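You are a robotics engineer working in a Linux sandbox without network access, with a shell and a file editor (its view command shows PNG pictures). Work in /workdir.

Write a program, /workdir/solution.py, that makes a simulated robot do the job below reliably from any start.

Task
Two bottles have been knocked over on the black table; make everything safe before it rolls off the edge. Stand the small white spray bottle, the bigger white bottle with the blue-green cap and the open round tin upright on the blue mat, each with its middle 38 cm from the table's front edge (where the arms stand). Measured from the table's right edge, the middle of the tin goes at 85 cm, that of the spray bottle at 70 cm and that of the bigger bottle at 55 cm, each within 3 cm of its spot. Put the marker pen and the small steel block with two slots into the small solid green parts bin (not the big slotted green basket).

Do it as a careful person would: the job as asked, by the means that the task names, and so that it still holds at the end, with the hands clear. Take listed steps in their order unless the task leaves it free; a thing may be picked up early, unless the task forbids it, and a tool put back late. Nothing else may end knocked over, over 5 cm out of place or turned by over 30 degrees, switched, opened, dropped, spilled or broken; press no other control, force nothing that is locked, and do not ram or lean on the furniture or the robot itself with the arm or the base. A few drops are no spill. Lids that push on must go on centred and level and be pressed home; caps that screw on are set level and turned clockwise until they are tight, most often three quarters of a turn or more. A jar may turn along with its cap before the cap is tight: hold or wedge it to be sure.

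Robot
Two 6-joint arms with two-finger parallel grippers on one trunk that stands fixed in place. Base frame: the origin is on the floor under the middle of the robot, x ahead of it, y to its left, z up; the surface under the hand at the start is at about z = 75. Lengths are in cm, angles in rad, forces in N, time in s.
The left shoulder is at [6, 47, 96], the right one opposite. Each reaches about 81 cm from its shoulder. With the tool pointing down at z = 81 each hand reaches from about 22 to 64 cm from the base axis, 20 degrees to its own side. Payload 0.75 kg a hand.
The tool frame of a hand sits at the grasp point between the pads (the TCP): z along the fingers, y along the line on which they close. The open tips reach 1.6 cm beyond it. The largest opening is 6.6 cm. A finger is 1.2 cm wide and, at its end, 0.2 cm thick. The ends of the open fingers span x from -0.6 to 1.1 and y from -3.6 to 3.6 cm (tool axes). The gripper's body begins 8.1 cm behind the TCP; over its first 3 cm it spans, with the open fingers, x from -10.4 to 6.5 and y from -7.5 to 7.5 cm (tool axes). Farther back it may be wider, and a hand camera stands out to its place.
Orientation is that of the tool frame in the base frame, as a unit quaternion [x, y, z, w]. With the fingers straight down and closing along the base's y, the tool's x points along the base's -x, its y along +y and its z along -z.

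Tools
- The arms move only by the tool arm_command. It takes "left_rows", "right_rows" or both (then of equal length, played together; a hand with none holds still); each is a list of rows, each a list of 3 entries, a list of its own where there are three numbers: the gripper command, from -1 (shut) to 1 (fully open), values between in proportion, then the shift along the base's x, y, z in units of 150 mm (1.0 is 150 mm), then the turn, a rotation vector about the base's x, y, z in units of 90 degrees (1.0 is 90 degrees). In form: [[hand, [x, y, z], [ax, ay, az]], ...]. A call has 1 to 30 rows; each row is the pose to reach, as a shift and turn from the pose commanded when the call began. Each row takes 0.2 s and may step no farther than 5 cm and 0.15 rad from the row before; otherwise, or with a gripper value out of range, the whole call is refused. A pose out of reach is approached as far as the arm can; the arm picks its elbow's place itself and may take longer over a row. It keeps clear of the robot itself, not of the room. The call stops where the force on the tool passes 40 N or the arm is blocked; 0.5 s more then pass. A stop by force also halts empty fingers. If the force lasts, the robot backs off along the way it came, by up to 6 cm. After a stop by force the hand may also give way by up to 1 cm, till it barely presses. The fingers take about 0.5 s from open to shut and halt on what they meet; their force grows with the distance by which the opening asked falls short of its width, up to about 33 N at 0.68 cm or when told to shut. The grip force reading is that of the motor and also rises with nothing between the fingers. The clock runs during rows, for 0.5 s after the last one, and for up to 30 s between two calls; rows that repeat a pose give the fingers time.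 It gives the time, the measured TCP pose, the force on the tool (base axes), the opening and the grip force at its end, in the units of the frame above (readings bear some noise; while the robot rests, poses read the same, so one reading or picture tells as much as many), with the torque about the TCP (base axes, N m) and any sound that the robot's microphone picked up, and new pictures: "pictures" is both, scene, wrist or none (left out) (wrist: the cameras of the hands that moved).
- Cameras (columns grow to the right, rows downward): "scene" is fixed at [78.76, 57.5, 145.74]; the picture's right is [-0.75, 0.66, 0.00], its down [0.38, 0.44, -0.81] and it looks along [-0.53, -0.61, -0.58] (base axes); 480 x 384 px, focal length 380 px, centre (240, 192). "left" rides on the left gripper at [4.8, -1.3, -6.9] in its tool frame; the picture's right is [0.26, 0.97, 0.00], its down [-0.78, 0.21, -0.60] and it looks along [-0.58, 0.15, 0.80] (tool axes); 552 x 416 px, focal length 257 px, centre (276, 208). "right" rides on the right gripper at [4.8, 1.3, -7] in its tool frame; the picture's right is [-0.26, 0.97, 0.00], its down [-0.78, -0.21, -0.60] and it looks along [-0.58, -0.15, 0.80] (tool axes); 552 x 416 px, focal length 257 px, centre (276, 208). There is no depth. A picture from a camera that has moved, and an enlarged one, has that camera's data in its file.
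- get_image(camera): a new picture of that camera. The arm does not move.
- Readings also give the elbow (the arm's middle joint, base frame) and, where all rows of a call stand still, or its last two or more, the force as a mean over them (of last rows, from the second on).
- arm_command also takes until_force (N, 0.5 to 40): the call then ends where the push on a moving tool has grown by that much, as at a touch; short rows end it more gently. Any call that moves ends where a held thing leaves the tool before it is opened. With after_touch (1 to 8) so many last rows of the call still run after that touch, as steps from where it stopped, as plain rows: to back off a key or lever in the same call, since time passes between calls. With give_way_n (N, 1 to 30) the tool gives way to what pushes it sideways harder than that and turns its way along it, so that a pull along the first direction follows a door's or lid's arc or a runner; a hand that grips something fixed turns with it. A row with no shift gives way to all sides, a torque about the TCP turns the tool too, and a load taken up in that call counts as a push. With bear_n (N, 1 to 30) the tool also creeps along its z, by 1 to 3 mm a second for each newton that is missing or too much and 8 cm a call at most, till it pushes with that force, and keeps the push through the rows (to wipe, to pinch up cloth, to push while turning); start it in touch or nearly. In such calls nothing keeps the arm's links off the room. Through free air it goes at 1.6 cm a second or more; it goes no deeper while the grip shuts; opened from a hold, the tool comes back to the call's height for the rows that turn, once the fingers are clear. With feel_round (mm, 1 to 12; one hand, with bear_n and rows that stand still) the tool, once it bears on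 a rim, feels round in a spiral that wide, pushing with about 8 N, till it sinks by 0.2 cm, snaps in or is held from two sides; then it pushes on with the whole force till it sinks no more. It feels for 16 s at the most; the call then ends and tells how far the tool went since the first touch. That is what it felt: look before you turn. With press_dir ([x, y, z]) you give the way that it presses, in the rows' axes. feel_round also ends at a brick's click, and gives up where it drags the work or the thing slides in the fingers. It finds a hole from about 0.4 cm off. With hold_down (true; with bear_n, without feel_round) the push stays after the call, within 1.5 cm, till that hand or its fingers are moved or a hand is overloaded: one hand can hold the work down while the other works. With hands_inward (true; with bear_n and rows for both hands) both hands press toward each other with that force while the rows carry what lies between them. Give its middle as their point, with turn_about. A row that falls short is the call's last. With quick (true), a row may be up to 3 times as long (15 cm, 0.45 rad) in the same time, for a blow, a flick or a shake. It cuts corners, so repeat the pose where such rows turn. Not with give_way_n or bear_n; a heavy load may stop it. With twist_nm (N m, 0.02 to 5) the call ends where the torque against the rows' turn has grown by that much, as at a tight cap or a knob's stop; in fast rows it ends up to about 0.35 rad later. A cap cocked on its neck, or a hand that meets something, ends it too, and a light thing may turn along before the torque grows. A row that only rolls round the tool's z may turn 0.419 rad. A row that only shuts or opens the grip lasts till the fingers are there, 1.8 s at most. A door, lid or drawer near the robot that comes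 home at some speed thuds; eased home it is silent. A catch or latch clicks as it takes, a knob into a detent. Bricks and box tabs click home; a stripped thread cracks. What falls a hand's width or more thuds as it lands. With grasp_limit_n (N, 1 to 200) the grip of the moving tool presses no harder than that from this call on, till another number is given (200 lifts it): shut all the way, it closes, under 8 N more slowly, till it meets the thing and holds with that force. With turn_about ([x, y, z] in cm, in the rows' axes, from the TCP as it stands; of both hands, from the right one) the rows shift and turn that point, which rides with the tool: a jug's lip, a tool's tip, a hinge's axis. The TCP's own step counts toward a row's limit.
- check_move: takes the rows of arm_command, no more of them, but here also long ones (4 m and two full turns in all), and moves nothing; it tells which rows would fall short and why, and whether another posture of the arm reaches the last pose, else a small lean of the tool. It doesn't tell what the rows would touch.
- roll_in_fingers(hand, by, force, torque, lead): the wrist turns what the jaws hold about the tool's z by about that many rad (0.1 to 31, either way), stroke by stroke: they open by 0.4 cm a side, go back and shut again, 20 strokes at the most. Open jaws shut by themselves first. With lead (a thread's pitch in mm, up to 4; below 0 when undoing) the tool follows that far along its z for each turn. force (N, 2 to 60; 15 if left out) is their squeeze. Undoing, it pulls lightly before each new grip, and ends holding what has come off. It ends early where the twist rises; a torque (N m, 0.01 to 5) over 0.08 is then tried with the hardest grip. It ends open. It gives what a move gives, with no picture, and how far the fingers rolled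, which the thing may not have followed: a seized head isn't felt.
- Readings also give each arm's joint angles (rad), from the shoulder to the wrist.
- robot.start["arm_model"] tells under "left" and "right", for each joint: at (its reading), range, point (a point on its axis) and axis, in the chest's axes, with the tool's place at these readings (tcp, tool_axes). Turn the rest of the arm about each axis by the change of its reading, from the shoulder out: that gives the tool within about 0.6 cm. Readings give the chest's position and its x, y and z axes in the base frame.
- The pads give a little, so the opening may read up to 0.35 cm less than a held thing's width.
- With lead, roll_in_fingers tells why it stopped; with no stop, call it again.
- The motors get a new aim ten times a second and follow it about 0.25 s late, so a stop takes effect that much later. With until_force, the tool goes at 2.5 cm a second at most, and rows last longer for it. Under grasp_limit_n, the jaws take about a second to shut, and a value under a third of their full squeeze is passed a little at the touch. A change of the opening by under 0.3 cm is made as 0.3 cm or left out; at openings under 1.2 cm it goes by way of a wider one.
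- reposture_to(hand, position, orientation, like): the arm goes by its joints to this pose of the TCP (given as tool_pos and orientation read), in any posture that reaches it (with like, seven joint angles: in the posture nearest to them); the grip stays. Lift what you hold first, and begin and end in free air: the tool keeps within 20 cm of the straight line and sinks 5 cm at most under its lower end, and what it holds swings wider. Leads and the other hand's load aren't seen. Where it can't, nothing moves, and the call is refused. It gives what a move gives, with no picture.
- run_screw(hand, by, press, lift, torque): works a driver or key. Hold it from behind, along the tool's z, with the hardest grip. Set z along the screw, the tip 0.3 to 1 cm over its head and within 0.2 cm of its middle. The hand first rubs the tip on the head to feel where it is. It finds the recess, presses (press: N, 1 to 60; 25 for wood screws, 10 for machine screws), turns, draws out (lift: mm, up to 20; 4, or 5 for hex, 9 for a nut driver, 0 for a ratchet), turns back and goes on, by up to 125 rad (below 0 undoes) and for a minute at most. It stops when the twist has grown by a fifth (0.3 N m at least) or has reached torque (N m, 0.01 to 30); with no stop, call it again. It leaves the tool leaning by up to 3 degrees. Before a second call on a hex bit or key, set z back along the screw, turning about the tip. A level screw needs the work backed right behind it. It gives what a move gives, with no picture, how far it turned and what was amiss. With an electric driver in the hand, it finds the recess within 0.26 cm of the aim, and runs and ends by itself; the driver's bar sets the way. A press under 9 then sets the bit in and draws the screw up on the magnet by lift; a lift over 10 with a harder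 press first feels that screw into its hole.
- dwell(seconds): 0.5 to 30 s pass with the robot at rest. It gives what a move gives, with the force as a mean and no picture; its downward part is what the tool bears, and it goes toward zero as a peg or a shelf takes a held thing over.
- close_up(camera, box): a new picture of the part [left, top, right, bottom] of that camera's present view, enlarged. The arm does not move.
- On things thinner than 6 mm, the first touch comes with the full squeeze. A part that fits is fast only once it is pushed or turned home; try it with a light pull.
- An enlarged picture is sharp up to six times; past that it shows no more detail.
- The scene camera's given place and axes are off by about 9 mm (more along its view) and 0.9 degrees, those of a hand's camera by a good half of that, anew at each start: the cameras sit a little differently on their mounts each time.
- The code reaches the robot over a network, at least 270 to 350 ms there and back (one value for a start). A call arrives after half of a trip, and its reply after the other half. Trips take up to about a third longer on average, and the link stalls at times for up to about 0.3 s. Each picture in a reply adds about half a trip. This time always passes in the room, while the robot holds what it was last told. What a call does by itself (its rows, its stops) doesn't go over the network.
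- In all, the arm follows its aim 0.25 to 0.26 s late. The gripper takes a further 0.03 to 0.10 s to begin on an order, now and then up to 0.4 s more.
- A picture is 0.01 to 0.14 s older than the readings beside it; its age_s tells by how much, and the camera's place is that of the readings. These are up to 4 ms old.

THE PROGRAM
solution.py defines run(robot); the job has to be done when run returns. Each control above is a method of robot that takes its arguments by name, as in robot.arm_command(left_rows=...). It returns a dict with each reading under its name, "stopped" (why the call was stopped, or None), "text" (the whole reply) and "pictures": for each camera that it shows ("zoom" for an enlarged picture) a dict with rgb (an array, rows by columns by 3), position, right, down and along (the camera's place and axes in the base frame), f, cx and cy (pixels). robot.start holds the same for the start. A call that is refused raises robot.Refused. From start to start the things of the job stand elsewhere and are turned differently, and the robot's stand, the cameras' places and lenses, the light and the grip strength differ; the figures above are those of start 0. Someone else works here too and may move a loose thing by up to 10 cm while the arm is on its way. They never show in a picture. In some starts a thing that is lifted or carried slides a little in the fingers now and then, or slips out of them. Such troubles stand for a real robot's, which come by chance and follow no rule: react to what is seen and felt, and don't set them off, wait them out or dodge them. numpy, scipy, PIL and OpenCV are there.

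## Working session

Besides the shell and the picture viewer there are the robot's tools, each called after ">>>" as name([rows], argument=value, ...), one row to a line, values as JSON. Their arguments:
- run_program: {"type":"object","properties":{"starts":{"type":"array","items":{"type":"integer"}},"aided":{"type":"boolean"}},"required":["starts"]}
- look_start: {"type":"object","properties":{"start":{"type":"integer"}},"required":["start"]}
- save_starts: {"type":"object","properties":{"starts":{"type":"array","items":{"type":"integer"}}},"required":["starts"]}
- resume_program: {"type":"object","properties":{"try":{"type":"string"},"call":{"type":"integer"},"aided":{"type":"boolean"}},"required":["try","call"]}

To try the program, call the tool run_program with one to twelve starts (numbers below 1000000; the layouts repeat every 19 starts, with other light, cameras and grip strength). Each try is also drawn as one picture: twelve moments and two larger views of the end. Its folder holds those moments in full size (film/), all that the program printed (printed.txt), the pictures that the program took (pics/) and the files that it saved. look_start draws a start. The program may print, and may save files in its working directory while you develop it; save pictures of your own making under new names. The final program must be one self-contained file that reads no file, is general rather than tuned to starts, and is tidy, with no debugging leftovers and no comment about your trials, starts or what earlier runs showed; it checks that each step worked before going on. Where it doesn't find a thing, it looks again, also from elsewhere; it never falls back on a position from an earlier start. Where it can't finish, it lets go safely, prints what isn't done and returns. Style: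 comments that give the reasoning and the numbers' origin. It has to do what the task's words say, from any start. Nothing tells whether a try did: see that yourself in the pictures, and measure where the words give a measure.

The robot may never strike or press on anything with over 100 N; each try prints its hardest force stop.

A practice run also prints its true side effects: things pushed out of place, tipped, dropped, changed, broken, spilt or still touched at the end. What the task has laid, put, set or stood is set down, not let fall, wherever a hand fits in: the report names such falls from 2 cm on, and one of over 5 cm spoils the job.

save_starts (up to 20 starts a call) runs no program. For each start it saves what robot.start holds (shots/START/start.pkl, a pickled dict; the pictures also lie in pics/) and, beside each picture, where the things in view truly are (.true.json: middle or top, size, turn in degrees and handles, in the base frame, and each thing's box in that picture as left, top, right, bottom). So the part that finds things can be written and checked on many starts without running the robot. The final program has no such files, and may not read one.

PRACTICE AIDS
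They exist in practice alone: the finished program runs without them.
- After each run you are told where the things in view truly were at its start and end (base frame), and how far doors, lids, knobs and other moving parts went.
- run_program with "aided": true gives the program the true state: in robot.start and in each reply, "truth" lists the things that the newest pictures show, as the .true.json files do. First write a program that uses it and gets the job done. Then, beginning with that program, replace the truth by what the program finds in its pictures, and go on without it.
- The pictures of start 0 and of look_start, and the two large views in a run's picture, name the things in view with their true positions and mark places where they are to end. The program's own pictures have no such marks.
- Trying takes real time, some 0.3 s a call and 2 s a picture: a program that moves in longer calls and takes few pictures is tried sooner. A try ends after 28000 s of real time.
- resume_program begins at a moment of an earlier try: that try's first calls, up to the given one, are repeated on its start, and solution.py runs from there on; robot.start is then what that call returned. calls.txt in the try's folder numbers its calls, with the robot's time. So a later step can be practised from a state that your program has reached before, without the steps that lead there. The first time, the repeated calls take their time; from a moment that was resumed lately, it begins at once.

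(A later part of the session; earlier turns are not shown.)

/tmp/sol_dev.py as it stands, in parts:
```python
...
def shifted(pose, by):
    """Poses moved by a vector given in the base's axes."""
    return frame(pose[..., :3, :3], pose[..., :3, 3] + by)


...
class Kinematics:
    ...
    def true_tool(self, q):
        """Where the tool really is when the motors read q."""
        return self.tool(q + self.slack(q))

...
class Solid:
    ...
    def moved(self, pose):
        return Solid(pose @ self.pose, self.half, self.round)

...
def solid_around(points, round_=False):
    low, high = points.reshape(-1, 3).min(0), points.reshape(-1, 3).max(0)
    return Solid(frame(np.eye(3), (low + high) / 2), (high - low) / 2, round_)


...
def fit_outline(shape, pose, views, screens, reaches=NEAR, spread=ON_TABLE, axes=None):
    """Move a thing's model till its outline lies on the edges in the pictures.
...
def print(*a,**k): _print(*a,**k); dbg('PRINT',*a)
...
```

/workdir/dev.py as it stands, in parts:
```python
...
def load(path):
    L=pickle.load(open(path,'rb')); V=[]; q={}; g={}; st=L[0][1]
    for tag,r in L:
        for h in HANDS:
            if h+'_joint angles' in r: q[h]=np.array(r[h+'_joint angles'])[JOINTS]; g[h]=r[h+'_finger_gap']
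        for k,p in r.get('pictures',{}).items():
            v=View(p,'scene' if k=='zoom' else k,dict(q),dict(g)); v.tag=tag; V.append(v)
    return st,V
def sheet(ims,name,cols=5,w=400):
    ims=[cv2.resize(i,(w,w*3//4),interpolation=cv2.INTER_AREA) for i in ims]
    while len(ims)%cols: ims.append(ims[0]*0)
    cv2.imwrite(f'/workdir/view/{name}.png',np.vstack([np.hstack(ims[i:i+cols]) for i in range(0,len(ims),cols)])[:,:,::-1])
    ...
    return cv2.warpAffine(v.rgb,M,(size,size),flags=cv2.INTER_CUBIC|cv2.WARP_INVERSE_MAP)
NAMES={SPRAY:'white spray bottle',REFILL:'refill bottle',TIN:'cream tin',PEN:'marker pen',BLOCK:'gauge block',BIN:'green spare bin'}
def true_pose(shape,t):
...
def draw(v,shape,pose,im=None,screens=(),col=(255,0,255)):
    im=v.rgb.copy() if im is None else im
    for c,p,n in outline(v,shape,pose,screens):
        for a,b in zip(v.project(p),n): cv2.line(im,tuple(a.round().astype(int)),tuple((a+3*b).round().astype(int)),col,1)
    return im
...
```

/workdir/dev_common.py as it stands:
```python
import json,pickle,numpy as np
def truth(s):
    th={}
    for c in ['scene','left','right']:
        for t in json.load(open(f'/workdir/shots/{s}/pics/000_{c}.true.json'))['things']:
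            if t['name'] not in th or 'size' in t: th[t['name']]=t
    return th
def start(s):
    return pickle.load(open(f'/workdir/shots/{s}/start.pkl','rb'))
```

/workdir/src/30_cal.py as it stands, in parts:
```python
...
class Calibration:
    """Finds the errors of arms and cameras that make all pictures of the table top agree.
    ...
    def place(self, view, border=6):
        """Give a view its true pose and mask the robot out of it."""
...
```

```bash
cd /workdir && cat src/45_fit.py && cat t15.py
```

```text
# ------------------------------------------------------------------------ recognising the things
def looks(colour, logs):
    """For log colours: a tone that steps down at the edges of a thing of this colour, and their likeness to it.

    The limits lie midway between the colours as they were measured on pictures of the things.
    """
    red, green, blue = np.moveaxis(logs, -1, 0)
    least, most = np.minimum(np.minimum(red, green), blue), np.maximum(np.maximum(red, green), blue)
    if colour == "white":
        return least - 1.5 * (most - least), ramp(least, 4.1, 5.3) * ramp(most - least, 0.34, 0.18)
    if colour == "black":
        return -most, ramp(most, 5.2, 4.3)
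    if colour == "teal":
        excess = np.minimum(green, blue) - red
        return 2 * excess, ramp(excess, 0.1, 0.4) * ramp(green - blue, 0.25, 0.1)
    if colour == "cream":
        excess = np.minimum(red, green) - blue
        return 2 * excess + most / 2, ramp(excess, 0.06, 0.25) * ramp(red - green, 0.3, 0.18) * ramp(green - red, 0.25, 0.12)
    if colour == "blue":
        excess = blue - np.maximum(red, green)
        return 3 * excess, ramp(excess, 0.08, 0.15) * ramp(blue - red, 0.2, 0.3) * ramp(red, 5.0, 4.7)
    excess = green - np.maximum(red, blue)
    return 3 * excess, ramp(excess, 0.06, 0.3)


class Contour:
    """The convex outline of a part in a view."""

    def __init__(self, view, part, points):
        self.part, self.depth = part, view.depth(points).mean()
        pixels = view.project(points)
        order = cv2.convexHull(pixels.astype(np.float32), returnPoints=False)[:, 0]
        self.pixels = pixels[order]
        sides = np.roll(self.pixels, -1, 0) - self.pixels
        self.normals = sides[:, ::-1] * [1, -1] / (length(sides)[:, None] + 1e-9)
        # A sample every half centimetre, or every fourth pixel if that is more.
        gone = np.append(0, np.cumsum(length(sides)))
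        count = min(int(gone[-1] / max(0.5 * view.f / self.depth, 4)) + 1, 200)
        places = np.interp((np.arange(count) + 0.5) / count * gone[-1], gone, np.arange(len(gone)))
        side, share = np.divmod(places, 1)
        side = side.astype(int) % len(order)
        first, second = points[order[side]], points[np.roll(order, -1)[side]]
        self.samples, self.outward = first + share[:, None] * (second - first), self.normals[side]

    def contains(self, pixels):
        return (pixels @ self.normals.T < np.sum(self.pixels * self.normals, 1)).all(1)


def outline(view, shape, pose, screens):
    """For each colour of a thing, points on the edges that this view would show, and their outward normals."""
    eye, contours, edges = view.pose[:3, 3], [], {}
    for part in shape.visible:
        points = carry(pose, part.points)
        points = points[view.depth(points) > 1]
        if len(points) > 2 and (part.facing is None
                                or pose[:3, :3] @ part.facing @ (eye - points[0]) > 0.25 * length(eye - points[0])):
            contours.append(Contour(view, part, points))
    for own in contours:
        pixels, keep = view.project(own.samples), view.shows(own.samples)
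        for other in contours:
            if other is own or own.part.facing is not None or other.part.facing is not None:
                continue
            if other.part.colour == own.part.colour:
                keep &= ~other.contains(pixels + 2.5 * own.outward)
            elif other.depth < own.depth:
                keep &= ~other.contains(pixels - 1.5 * own.outward)
        edges.setdefault(own.part.colour, []).append((own.samples[keep], own.outward[keep]))
    for colour, pieces in edges.items():
        points, normals = (np.concatenate(each) for each in zip(*pieces))
        keep = np.ones(len(points), bool)
        for solid in screens if len(points) else ():
            keep &= ~solid.hides(eye, points)
        if keep.any():
            yield colour, points[keep], normals[keep]


def edge_evidence(view, colour, points, normals, reach):
    """Offsets up to `reach` across an outline, and how much the picture has an edge of this colour there."""
    offsets = np.linspace(-reach, reach, 2 * int(min(14 * reach, 12)) + 3)
    scale = view.f / view.depth(points)[:, None, None]
    middles = view.project(points)[:, None] + scale * offsets[:, None] * normals[:, None]
    # Four probes, a blur's width away: inside, outside, and both ways along the outline.
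    across = (1.2 + 0.02 * scale) * normals[:, None]
    along = across[..., ::-1] * [1, -1]
    probes = middles + np.array([-across, across, -along, along])
    logs = sample(view.logs, probes)
    tone, likeness = looks(colour, logs[:2])
    step = np.maximum(tone[0] - tone[1], 0)
    # Shade and reflections can spoil a thing's colour, so any edge that runs the right way counts in part.
    contrast = np.maximum(length(logs[0] - logs[1]) - 2 * length(logs[2] - logs[3]), 0)
    evidence = (0.45 * np.minimum(2 * likeness[0], 1) * step ** 2 / (step ** 2 + 0.3 ** 2)
                + 0.55 * contrast ** 2 / (contrast ** 2 + 0.13 ** 2))
    return offsets, evidence * (sample(view.free, probes[:2].round()) > 0).all(0)


@dataclass
class Sighting:
    pose: np.ndarray
    score: float  # the share of the outline that the pictures bear out
    seen: int  # the number of samples that this rests on

    @property
    def support(self):
        """For ranking: chance edges give a sample up to about 0.3, so only what is above that counts."""
        return (self.score - 0.3) * self.seen


# How far a fit may shift (cm) and turn (rad) a thing: on the table, heaped in the bin, and between the fingers.
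ON_TABLE = np.array([2, 2, 1e-4, 1e-5, 1e-5, 0.5])
IN_BIN = np.array([2, 2, 0.7, 0.2, 0.2, 0.5])
IN_HAND = np.array([1, 0.15, 1, 0.03, 0.2, 0.03])
NEAR, WIDE = (1.2, 0.8, 0.5, 0.3), (2.0, 1.4, 1.0, 0.6, 0.3)  # how far each round of a fit looks for edges


def fit_outline(shape, pose, views, screens, reaches=NEAR, spread=ON_TABLE, axes=None):
    """Move a thing's model till its outline lies on the edges in the pictures.

    It shifts along and turns about `axes` (upright at its middle if None), held back by `spread`.
    """
    if axes is None:
        axes = frame(np.eye(3), pose[:3, 3])
        if shape.round and pose[2, 2] > 0.7:
            spread = np.append(spread[:5], 1e-5)  # its turn about its own axis does not show
    gone = np.zeros(6)
    for reach in reaches:
        normal, slope = np.diag(spread ** -2.0), -gone / spread ** 2
        moved = axes @ nudge(gone) @ np.linalg.inv(axes) @ pose
        for view in views:
            for colour, points, normals in outline(view, shape, moved, screens):
                offsets, evidence = edge_evidence(view, colour, points, normals, reach)
                near = evidence * np.exp(-0.4 * (offsets / reach) ** 2)
                peak = np.maximum(near - 0.9 * near.max(1, keepdims=True), 0) * (
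                    np.abs(np.arange(len(offsets)) - near.argmax(1)[:, None]) < 3)
                miss = peak @ offsets / (peak.sum(1) + 1e-9)
                # The way in which a point has to move to cross the edge in the picture.
                local = (points - view.pose[:3, 3]) @ view.pose[:3, :3]
                way = np.column_stack([normals, -np.sum(normals * local[:, :2], 1) / local[:, 2]]) @ view.pose[:3, :3].T
                way, lever = way @ axes[:3, :3], (points - axes[:3, 3]) @ axes[:3, :3] - gone[:3]
                change = np.hstack([way, np.cross(lever, way)])
                weight = near.max(1) ** 2 / (miss ** 2 + (0.5 * reach) ** 2)
                normal += change.T @ (weight[:, None] * change)
                slope += change.T @ (weight * miss)
        gone += np.linalg.solve(normal, slope)
    return judge(shape, axes @ nudge(gone) @ np.linalg.inv(axes) @ pose, views, screens)


def judge(shape, pose, views, screens):
    """How well the pictures bear out a thing at this pose."""
    best = [edge_evidence(view, *edge, 0.25)[1].max(1) for view in views for edge in outline(view, shape, pose, screens)]
    best = np.concatenate(best + [[]])
    return Sighting(pose, best.sum() / (len(best) + 4), len(best))


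def colour_map(views, colour, height, scale=2):
    """The share of the views that see this colour at each place, `height` above the table."""
    total, count = 0.0, 0.3
    for view in views:
        free = view.flatten(view.free * 255, scale, height) > 250
        total, count = total + free * looks(colour, view.flatten(view.logs, scale, height))[1], count + free
    return (total / count).astype(np.float32)


def candidates(shape, stance, views, area, lift):
    """Poses at which the views agree on a patch of a thing's colour and size; `area` masks the map."""
    parts = shape.parts if shape is BIN else shape.visible[:1]
    body = solid_around(np.concatenate([part.points for part in parts]), shape.round)
    home = shape.resting(stance, 0, 0) @ body.pose
    levels = (-0.8, 0, 0.8) if stance == "upright" and body.half[2] > 1 else (0,)
    shares = np.mean([colour_map(views, parts[0].colour, home[2, 3] - TABLE_Z + lift + level * body.half[2])
                      for level in levels], 0) ** 2
    cells = np.dstack([*(np.indices((57, 57)) / 2 - 14), np.zeros((57, 57))])
    yaws = np.zeros(1) if shape.round and stance == "upright" else np.radians(np.arange(0, 180, 12))
    responses = []
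    for yaw in yaws:
        away = Solid(frame(turn_z(yaw) @ home[:3, :3], np.zeros(3)), body.half, body.round).distance(cells)
        inside, around = away < 0.01, (away > 0.4) & (away < 1.2 + 0.4 * body.half.min())
        responses.append(area * cv2.filter2D(shares, -1, inside / inside.sum() - around / around.sum()))
    responses = np.array(responses)
    peaks = np.argwhere((responses == ndimage.maximum_filter(responses, (5, 9, 9), mode="wrap")) & (responses > 0.03))
    for turn, *cell in peaks[np.argsort(-responses[tuple(peaks.T)])[:6]]:
        # The patch does not tell which end is which; only for some things is that all the same.
        for flip in (0,) if len(yaws) == 1 or shape is BLOCK else (0, np.pi):
            pose = shape.resting(stance, *(MAP_CORNER + np.array(cell) / 2), yaws[turn] + flip)
            yield shifted(pose, lift * UP - pose[:3, :3] @ body.pose[:3, 3] * [1, 1, 0])


def search(shape, views, area, screens, lift=0.0):
    """Sightings of a thing within an area of the map, the best first; with `lift`, it lies about that high."""
    def fitted(pose):
        near = [view for view in views if view.shows(carry(pose, shape.points[::7])).mean() > 0.3]
        near = sorted(near, key=lambda view: view.depth(pose[:3, 3]) / view.f)[:8]
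        return fit_outline(shape, pose, near, screens, WIDE, IN_BIN if lift else ON_TABLE)

    found = [fitted(pose) for stance in shape.stances for pose in candidates(shape, stance, views, area, lift)]
    # A fit can catch on the wrong edge, so the best ones are tried again from a little aside.
    for sighting in sorted(found, key=lambda each: -each.support)[:2]:
        found += [fitted(shifted(sighting.pose, 1.5 * way)) for way in turn_z(np.arange(4) * np.pi / 2)[:, 0]]
    return sorted(found, key=lambda each: -each.support)


from dev import *
import collections
SH={s.name:s for s in NAMES}; out=collections.defaultdict(list); rng=np.random.default_rng(0)
IN_HAND=np.array([1,.15,1,.03,.2,.03])
for run in [r for r in RUNS if r>'009']:
    st,V,C=calibrated(run); L=[r for t,r in pickle.load(open(f'runs/{run}/log.pkl','rb')) for k in r.get('pictures',{})]
    for i,(v,r) in enumerate(zip(V,L)):
        if v.tag!='above' or v.camera=='scene': continue
        sh=SH[r['current']]; T={e['name']:e for e in r['truth']+L[i+1]['truth'] if 'size' in e}
        tool=C.arms[v.camera].true_tool(v.joints[v.camera]); B=tool@np.linalg.inv(r['grasp'])
        scr=[solid_around(PLATE)]+[s.moved(p) for n,(p,_) in r['belief'].items() if n!=sh.name and p is not None for s in SH[n].solids]
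        def rel(P,Q): 
            d=np.linalg.inv(tool)@P@np.linalg.inv(Q)@tool; return np.r_[d[:3,3],np.degrees(Rotation.from_matrix(d[:3,:3]).as_rotvec())]
        f=fit_outline(sh,B,[v],scr,axes=tool,spread=IN_HAND); g=fit_outline(sh,B,[v,V[i+1]],scr,axes=tool,spread=IN_HAND)
        e=T[NAMES[sh]]
        errs=[]
        for k in range(4):
            B2=tool@nudge([rng.uniform(-1.2,1.2),0,rng.uniform(-1.2,1.2),0,rng.uniform(-.2,.2),0])@np.linalg.inv(tool)@B
            h=fit_outline(sh,B2,[v,V[i+1]],scr,(2,1.4,1,.7,.5,.3),axes=tool,spread=IN_HAND); errs.append('%.2f:%.1f,%.0f'%(h.score,length((h.pose-g.pose)[:3,3]),rel(h.pose,g.pose)[4]))
        out[sh.name].append('%s %.2f %s | %.2f %s tilt %s est %.0f dz %.1f| %s'%(run[9:],f.score,np.round(rel(f.pose,B),1)[[0,2,4]],g.score,np.round(rel(g.pose,B),1)[[0,2,4]],e['tilt'],np.degrees(np.arccos(g.pose[2,2])),g.pose[2,3]-e['centre'][2],' '.join(errs)))
for k in out: print(k,*out[k][:9],sep='\n  ')
```

```bash
cd /workdir && cat >> dev.py <<'E'
def replay(run):
    """views with the run's own calibration, and the log entry of each"""
    st,V=load(f'/workdir/runs/{run}/log.pkl'); C=Calibration(st); C.values=pickle.load(open(f'/workdir/runs/{run}/values.pkl','rb'))
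    L=[r for t,r in pickle.load(open(f'/workdir/runs/{run}/log.pkl','rb')) for k in r.get('pictures',{})]
    for v,r in zip(V,L): C.place(v); v.log=r
    return st,V,C
SH={s.name:s for s in NAMES}
def believed(v,name): return v.log['belief'][name][0]
def screens_of(v,name): return [solid_around(PLATE)]+[s.moved(p) for n,(p,_) in v.log['belief'].items() if n!=name and p is not None for s in SH[n].solids]
E
sed -n 1,60p src/30_cal.py; python - <<'E'
from dev import *
st,V,C=replay('011_start38')
v,s=V[28],V[29]; P=believed(v,'spray bottle'); tool=C.arms['left'].true_tool(v.joints['left']); scr=screens_of(v,'spray bottle')
ims=[]
f=fit_outline(SPRAY,P,[v,s],scr,spread=IN_HAND,axes=tool); print(f.score,f.seen,(f.pose-P)[:3,3])
Q=shifted(P,np.array([.87,.08,1.37])); g=fit_outline(SPRAY,Q,[v,s],scr,spread=IN_HAND,axes=tool); print(g.score,g.seen,(g.pose-P)[:3,3])
for w in (v,s):
    ims+=[draw(w,SPRAY,P,screens=scr),draw(w,SPRAY,f.pose,screens=scr),draw(w,SPRAY,g.pose,screens=scr)]
sheet(ims,'a',3,520)
E
```

```text
# -------------------------------------------------------------------------------- calibration
def table_features(view, scale=5):
    """SIFT features of the picture laid flat on the table: their pixels and descriptors."""
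    flat = np.clip((view.flatten(log_grey(view), scale) - 3.0) * 98, 0, 255).astype(np.uint8)
    away = np.hypot(length(map_places(scale) - view.pose[:2, 3]), view.pose[2, 3] - TABLE_Z)
    free = view.open_table(scale) & (away < 0.3 * view.f)  # a pixel under 3 mm
    free = cv2.erode(free.astype(np.uint8), np.ones((9, 9)))
    sift = cv2.SIFT_create(contrastThreshold=0.006)
    points = sorted({p.pt: p for p in sift.detect(flat, free)}.values(), key=lambda p: -p.response)[:1000]
    if len(points) < 20:
        return None
    for point in points:
        point.angle = 0  # all flattened pictures share the base's axes
    points, descriptors = sift.compute(flat, points)
    spots = np.array([[*(MAP_CORNER + np.array(p.pt[::-1]) / scale), TABLE_Z] for p in points])
    return view.project(spots), descriptors / length(descriptors)[:, None]


def match(views, features, reach):
    """Pixels in two views that show the same spots of the table, at most `reach` apart as now placed."""
    if None in features or views[0].camera == views[1].camera == "scene":
        return None
    (pixels_a, codes_a), (pixels_b, codes_b) = features
    spots_a, spots_b = views[0].on_table(pixels_a)[:, :2], views[1].on_table(pixels_b)[:, :2]
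    apart = (spots_a ** 2).sum(1)[:, None] + (spots_b ** 2).sum(1) - 2 * spots_a @ spots_b.T
    likeness = np.where(apart < reach ** 2, codes_a @ codes_b.T, 0)
    best = likeness.argmax(1)
    rows = np.arange(len(best))
    rows = rows[(likeness.argmax(0)[best] == rows) & (likeness[rows, best] > 0.88)]
    if len(rows) < 12:
        return None
    _, agree = cv2.findHomography(spots_a[rows], spots_b[best[rows]], cv2.RANSAC, 0.25)
    if agree is None or agree.sum() < 12:
        return None
    rows = rows[agree[:, 0] > 0]
    rows = rows[::len(rows) // 60 + 1]
    return pixels_a[rows], pixels_b[best[rows]]


def mismatch(views, poses, pixels):
    """How far matched pixels lie from the picture of their common spot on the table."""
    spots = sum(view.on_table(seen, pose) for view, pose, seen in zip(views, poses, pixels)) / 2
    return np.hstack([view.project(spots, pose) - seen for view, pose, seen in zip(views, poses, pixels)])


class Calibration:
    """Finds the errors of arms and cameras that make all pictures of the table top agree.

    `values` holds, for each arm, the twelve errors of its joints and its camera's shift and turn
    on the mount, then the scene camera's shift and turn.
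    """

    # Expected sizes of these errors, from the robot's description.
    SPREAD = np.array(2 * ([0.03] * 6 + [1e-9, 3e-4, 5e-4, 1e-3, 1e-3, 1e-9] + [0.35] * 3 + [0.006] * 3)
                      + [0.6, 0.6, 0.9] + [0.012] * 3)
    FIRST = {"left": 0, "right": 18}
    # Edges of an open finger as its hand's camera sees them (tool frame).
    FINGER_EDGES = np.array([[1.45, 4.72, -1.5], [0.85, 3.3, 1.56], [-0.17, 3.29, 1.56], [-1.72, 3.7, -3.0]])

    def __init__(self, start):
0.4790440274676601 70 [-0.63 -0.04 -0.35]
0.5464416339890669 73 [0.88 0.12 1.41]
```

View /workdir/view/a.png

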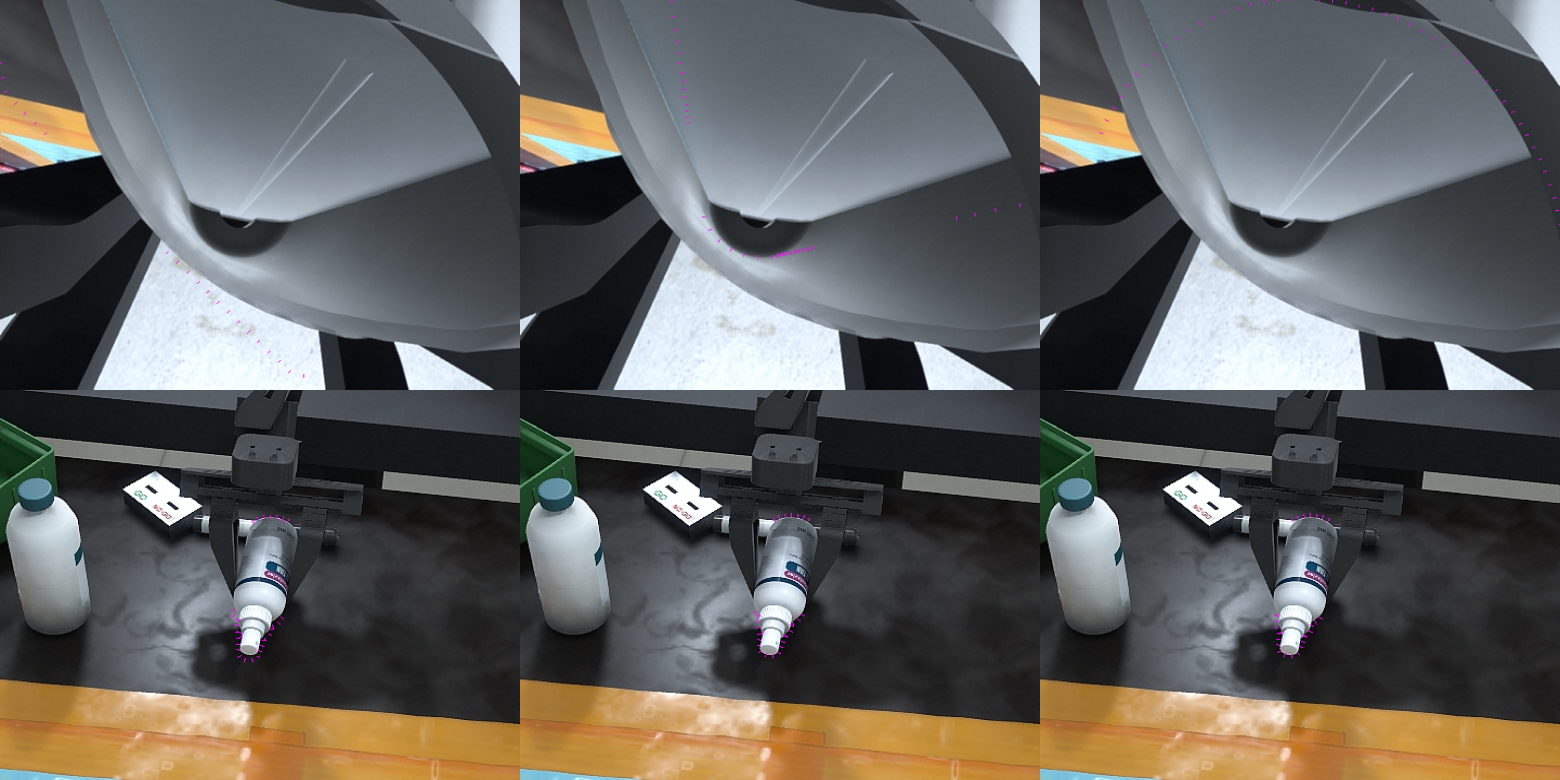

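```bash
cd /workdir && cat src/20_view.py && cat src/47_table.py && sed -n 60,166p src/30_cal.py
```

```text
# ----------------------------------------------------------------------------------- pictures
# Maps of the table cover all that the two hands can reach, and the table's ends beside that.
MAP_CORNER, MAP_SIZE = np.array([6.0, -100.0]), np.array([76, 200])


class View:
    """A picture with its camera's pose, as read and as calibrated, and the robot's state then."""

    def __init__(self, picture, camera, joints, gaps):
        self.rgb, self.camera, self.joints, self.gaps = picture["rgb"], camera, joints, gaps
        self.f, self.centre = picture["f"], np.array([picture["cx"], picture["cy"]]) - 0.5
        axes = np.array([picture["right"], picture["down"], picture["along"]]).T
        self.read = frame(Rotation.from_matrix(axes).as_matrix(), picture["position"])
        self.pose = self.read
        self.free = np.ones(self.rgb.shape[:2], np.uint8)  # zero where the robot hides the view

    def logs(self):
        """The colours in logarithms, where light and exposure only add a constant, less the cast."""
        logs = np.log(cv2.GaussianBlur(self.rgb.astype(np.float32), (0, 0), 0.7) + 12)
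        # Table, plate and fingers are dark and grey and fill much of any picture: they give the cast.
        few = logs[::4, ::4].reshape(-1, 3)
        few = few[(few.max(1) < np.quantile(few.max(1), 0.4)) & (np.ptp(few, axis=1) < 0.4)]
        cast = np.median(few - few.mean(1, keepdims=True), axis=0) if len(few) else 0
        # Where the sensor is saturated, it shows no cast.
        return logs - cast * ramp(logs.min(2, keepdims=True), 5.55, 5.3)

    def project(self, points, pose=None):
        """Pixels of points; those behind the camera land far outside the picture."""
        pose = self.pose if pose is None else pose
        local = (points - pose[:3, 3]) @ pose[:3, :3]
        pixels = local[..., :2] / np.maximum(local[..., 2:], 0.1) * self.f + self.centre
        return np.where(local[..., 2:] > 0.1, np.clip(pixels, -9e3, 9e3), -9e3)

    def depth(self, points):
        return (points - self.pose[:3, 3]) @ self.pose[:3, 2]

    def on_table(self, pixels, pose=None):
        """Where the rays through these pixels meet the table top."""
        pose = self.pose if pose is None else pose
        rays = np.column_stack([(pixels - self.centre) / self.f, np.ones(len(pixels))]) @ pose[:3, :3].T
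        return pose[:3, 3] + rays * ((TABLE_Z - pose[2, 3]) / rays[:, 2:])

    def shows(self, points):
        """Which points are in the picture and not behind the robot."""
        return sample(self.free, self.project(points).round()) > 0

    def cover(self, mask, points, border):
        """Clear the mask where the hull of these points shows, and `border` pixels around it."""
        points = points[self.depth(points) > 0.7]
        if len(points) > 2:
            hull = cv2.convexHull(self.project(points).round().astype(np.int32))
            cv2.fillConvexPoly(mask, hull, 0)
            cv2.polylines(mask, [hull], True, 0, 2 * border + 1)

    def flatten(self, image, scale, height=0.0):
        """An image of this view laid onto the map, `height` above the table; `scale` cells a cm."""
        lens = np.array([[self.f, 0, self.centre[0]], [0, self.f, self.centre[1]], [0, 0, 1]])
        corner = np.array([*MAP_CORNER, TABLE_Z + height]) - self.pose[:3, 3]
        warp = lens @ self.pose[:3, :3].T @ np.column_stack([[0, 1 / scale, 0], [1 / scale, 0, 0], corner])
        rows, columns = MAP_SIZE * scale
        flat = cv2.warpPerspective(image, warp, (columns, rows), flags=cv2.INTER_LINEAR | cv2.WARP_INVERSE_MAP)
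        flat[warp[2, 0] * np.arange(columns) + warp[2, 1] * np.arange(rows)[:, None] + warp[2, 2] < 1] = 0
        return flat

    def open_table(self, scale):
        """The cells of the map, at the table's height, that neither the arms nor their plate hide."""
        free = self.free * 255
        self.cover(free, skin(PLATE, 8), 2)
        return self.flatten(free, scale) > 250


def sample(image, pixels):
    """Interpolated values of an image at pixels (..., 2); zero outside it."""
    flat = pixels.reshape(-1, 2).astype(np.float32)
    count = len(flat)
    flat = np.concatenate([flat, np.zeros((512 - count % 512, 2), np.float32)]).reshape(-1, 512, 2)
    values = cv2.remap(image, flat, None, cv2.INTER_LINEAR)
    return values.reshape((-1,) + image.shape[2:])[:count].reshape(pixels.shape[:-1] + image.shape[2:])


def map_places(scale):
    """The x and y of every cell of the map."""
    return np.moveaxis(np.indices(MAP_SIZE * scale), 0, -1) / scale + MAP_CORNER


def log_grey(view):
    """The logarithm brings out the black top's faint mottling as strongly as the tape's."""
    return np.log(cv2.GaussianBlur(view.rgb.mean(2).astype(np.float32), (0, 0), 0.7) + 12)


# ----------------------------------------------------------------------------------- the table
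@dataclass
class Table:
    """Where its front (x) and its right and left edge (y) are, in axes turned by `turn` from the base's."""
    front: float
    right: float
    left: float
    turn: float = 0.0

    CORNER = 3.0  # radius, from the pictures; where the plate hides the front edge, the corners give it

    def spot(self, from_front, from_right):
        return turn_z(self.turn)[:2, :2] @ [self.front + from_front, self.right + from_right]

    def inside(self, places):
        """How far places lie within those three edges."""
        x, y = np.moveaxis(places[..., :2] @ turn_z(self.turn)[:2, :2], -1, 0)
        return np.minimum(x - self.front, np.minimum(y - self.right, self.left - y))

    def rim(self):
        """Points and outward normals along the right end, the front with its corners, and the left end."""
        x, right, left = self.front + self.CORNER, self.right + self.CORNER, self.left - self.CORNER
        back, across, arc = np.arange(x, 80, 0.5), np.arange(right, left, 0.5), np.linspace(0, np.pi / 2, 10)
        pieces = [[(back, right, -np.pi / 2)], [(x, right, np.pi + arc), (x, across, np.pi), (x, left, np.pi - arc)],
                  [(back, left, np.pi / 2)]]
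        for piece in pieces:
            xs, ys, angles = np.hstack([np.broadcast_arrays(*each) for each in piece])
            normals = turn_z(angles + self.turn)[:, :2, 0]
            yield np.column_stack([xs, ys]) @ turn_z(-self.turn)[:2, :2] + self.CORNER * normals, normals


def measure_table(views, scale=4):
    """Lay the table's outline on the step from its black top to the lighter floor."""
    known = np.array([view.open_table(scale) for view in views])
    logs = sum(view.flatten(view.logs, scale) * mask[..., None] for view, mask in zip(views, known))
    logs = (logs / np.maximum(known.sum(0), 1)[..., None]).astype(np.float32)
    # Where tape or basket show, with their strong colours, the edge is neither seen nor denied.
    usable = ndimage.binary_erosion(known.any(0) & (np.ptp(logs, axis=2) < 0.8))
    layers = np.dstack([logs.mean(2), usable]).astype(np.float32)

    def support(table, probe):
        """For each of the three edges, the length that the pictures show less the length that they deny."""
        totals = []
        for points, normals in table.rim():
            inner, outer = (sample(layers, (points + side * normals - MAP_CORNER)[:, ::-1] * scale)
                            for side in (-probe, probe))
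            step = np.maximum(outer[:, 0] - inner[:, 0], 0)
            totals.append(np.sum((step / (step + 0.6) - 0.17) * (inner[:, 1] * outer[:, 1] > 0.99)) / 2)
        return np.array(totals)

    def best(tables, edges, probe=0.6):
        return max(tables, key=lambda table: support(table, probe)[edges].sum())

    # The task's spots lie up to 85 cm from the right edge, and the robot stands at the table.
    table = best([Table(30, right, 100) for right in np.arange(-98, -10, 0.5)], [0])
    table = best([replace(table, left=left) for left in np.arange(table.right + 90, 100, 0.5)], [2])
    table = best([replace(table, front=front) for front in np.arange(7, 35, 0.5)], [0, 1, 2])
    for size in (1.0, 1.0, 0.5, 0.25):
        steps = size * np.arange(-2, 3)
        # Turning is tried together with the shifts that keep the edges in place in mid-table.
        table = best([Table(table.front + 0.5 * shift, table.right - 0.2 * turn, table.left - 0.2 * turn, table.turn + 0.004 * turn)
                      for shift in steps for turn in steps], [0, 1, 2], 0.3)
        table = best([replace(table, right=table.right + 0.3 * shift) for shift in steps], [0, 1], 0.3)
        table = best([replace(table, left=table.left + 0.3 * shift) for shift in steps], [1, 2], 0.3)
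    right, front, _ = support(table, 0.6)
    return table if right > 4 and front > 1 else None


def find_clutter(views, table, bin_):
    """Boxes around what else stands up from the table: the green basket and the blue counter."""
    places, solids = map_places(2), []
    # Their colour, two heights at which a share of the views has to show it, and their height with some to spare.
    for colour, levels, share, height in (("green", (0.5, 9.0), 0.5, 11.5), ("blue", (2.0, 3.5), 0.35, 7.0)):
        shares = np.min([colour_map(views, colour, level) for level in levels], 0)
        patches = (shares > share) & (table.inside(places) > 0)
        if bin_ is not None:
            patches &= length(places - bin_[:2, 3]) > 13
        labels, count = ndimage.label(ndimage.binary_opening(patches))
        for label in range(1, count + 1):
            cells = places[labels == label]
            if len(cells) > 24:
                x, y = np.column_stack([cells.min(0) - 1.3, cells.max(0) + 1.3])
                solids.append(solid_around(cuboid(x, y, (TABLE_Z, TABLE_Z + height))))
    return solids


    def __init__(self, start):
        self.arms = {hand: Kinematics(start, hand) for hand in HANDS}
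        self.values = np.zeros(42)

    def poses(self, views, values):
        """The cameras' true poses under these errors."""
        poses = np.array([view.read for view in views])
        cameras = np.array([view.camera for view in views])
        for hand, first in self.FIRST.items():
            arm, own = self.arms[hand], cameras == hand
            arm.errors = values[first:first + 12]
            q = np.array([view.joints[hand] for view in views])[own]
            poses[own] = (arm.true_tool(q) @ np.linalg.inv(arm.tool(q)) @ poses[own]
                          @ nudge(values[first + 12:first + 18]))
        poses[cameras == "scene"] = poses[cameras == "scene"] @ nudge(values[36:])
        return poses

    def place(self, view, border=6):
        """Give a view its true pose and mask the robot out of it."""
        view.pose = self.poses([view], self.values)[0]
        view.free[:] = 1
        for hand, arm in self.arms.items():
            q = view.joints[hand]
            elbow, wrist, tool, _ = arm.chain(q + arm.slack(q))
            solids = fingers(view.gaps[hand]) + (PALM[:2] if hand == view.camera else PALM)
            for solid in solids:
                view.cover(view.free, carry(tool, skin(solid, 2)), border)
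            view.cover(view.free, link_points(arm.shoulder - 9 * UP, arm.shoulder, 7.0), 2)
            view.cover(view.free, link_points(arm.shoulder, elbow), 2)
            view.cover(view.free, link_points(elbow, wrist), 2)

    def fit(self, views):
        """Calibrate from these views; tells whether each hand's pictures were tied in."""
        centre, spread = np.zeros(42), self.SPREAD.copy()
        # First round: as read, two pictures may disagree by 12 cm and the fingers by 25 pixels.
        for reach, border, miss in ((12, 25, 30), (1.5, 6, 2)):
            for view in views:
                self.place(view, border)
            features = [table_features(view) for view in views]
            pairs = {(a, b): match((views[a], views[b]), (features[a], features[b]), reach)
                     for a, b in itertools.combinations(range(len(views)), 2)}
            pairs = {pair: pixels for pair, pixels in pairs.items() if pixels}
            poses = self._adjust(views, pairs, centre, spread, miss)
            for hand, first in self.FIRST.items():
                mount = slice(first + 12, first + 15)
                centre[mount], spread[mount] = self._mount_shift(views, hand), 0.05
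        for view, pose in zip(views, poses):
            self.place(view)
            view.pose = pose
        tied = [views[index].camera for index in set(itertools.chain(*pairs))]
        return all(tied.count(hand) >= 4 for hand in HANDS)

    def _mount_shift(self, views, hand):
        """The camera's shift on its mount, from where the fingers show in the mean picture.

        This matters most for grasping, as things are then measured against the fingers.
        """
        own = [view for view in views if view.camera == hand]
        view, first = own[0], self.FIRST[hand]
        mean = np.mean([log_grey(each) for each in own], 0)
        mount = np.linalg.inv(self.arms[hand].tool(view.joints[hand])) @ view.read
        turn = nudge([0, 0, 0, *self.values[first + 15:first + 18]])
        corners = np.array([self.FINGER_EDGES, self.FINGER_EDGES[::-1] * [1, -1, 1]])
        points = np.linspace(corners[:, :-1], corners[:, 1:], 16)[1:-1]
        along = np.diff(view.project(corners, mount), axis=1)
        outward = along[..., ::-1] * [-1, 1] / length(along)[..., None]
        best = np.zeros(3)
        for step, blur in ((0.35, 6.0), (0.12, 2.0), (0.04, 0.8)):
            image = cv2.GaussianBlur(mean, (0, 0), blur)
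            shifts = best + step * np.array(list(itertools.product(range(-4, 5), repeat=3)))
            pixels = view.project(points - (shifts @ mount[:3, :3].T)[:, None, None, None], mount @ turn)
            light, dark = (sample(image, pixels + side * blur * outward) for side in (1, -1))
            contrast = np.clip(light - dark, -0.3, 0.3) * (light > 2.5) * (dark > 2.5)
            best = shifts[contrast.sum((1, 2, 3)).argmax()]
        return best

    def _adjust(self, views, pairs, centre, spread, miss):
        """Robust Gauss-Newton over the shared errors and a little play for each hand picture."""
        count, tiny = len(views), 1e-5
        play = [[1e-3] * 3 + [1e-5] * 3 if view.camera == "scene" else [0.1] * 3 + [0.003] * 3 for view in views]
        spread, centre = np.concatenate([spread, *play]), np.concatenate([centre, np.zeros(6 * count)])
        state = np.concatenate([self.values, np.zeros(6 * count)])
        probes = [nudge(six) for six in tiny * np.eye(6)]
        for round_ in range(8 if miss > 2 else 5):
            base = self.poses(views, state[:42])
            poses = base @ [nudge(six) for six in state[42:].reshape(-1, 6)]
            # How each unknown shifts and turns each camera.
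            moves = [np.linalg.inv(base) @ self.poses(views, state[:42] + probe) for probe in tiny * np.eye(42)]
            effect = np.array(moves)[..., [0, 1, 2, 2, 0, 1], [3, 3, 3, 1, 2, 0]].reshape(42, -1).T / tiny
            effect = np.hstack([effect, np.eye(6 * count)])
            normal, slope = np.zeros((6 * count, 6 * count)), np.zeros(6 * count)
            scale = max(0.5, miss / 2 ** round_)  # pixels; wider misses count less and less
            for (a, b), pixels in pairs.items():
                both = (views[a], views[b])
                error = mismatch(both, (poses[a], poses[b]), pixels)
                tried = [(poses[a] @ p, poses[b]) for p in probes] + [(poses[a], poses[b] @ p) for p in probes]
                change = np.stack([mismatch(both, each, pixels) - error for each in tried], -1) / tiny
                weight = 1 / (1 + (length(error) / scale) ** 2) / max(scale, 1) ** 2
                index = np.r_[6 * a:6 * a + 6, 6 * b:6 * b + 6]
                normal[np.ix_(index, index)] += np.einsum("nij,nik,n->jk", change, change, weight)
                slope[index] += np.einsum("nij,ni,n->j", change, error, weight)
            state = state - np.linalg.solve(effect.T @ normal @ effect + np.diag(spread ** -2),
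                                            effect.T @ slope + (state - centre) / spread ** 2)
        self.values = state[:42]
        return self.poses(views, self.values) @ [nudge(six) for six in state[42:].reshape(-1, 6)]
```

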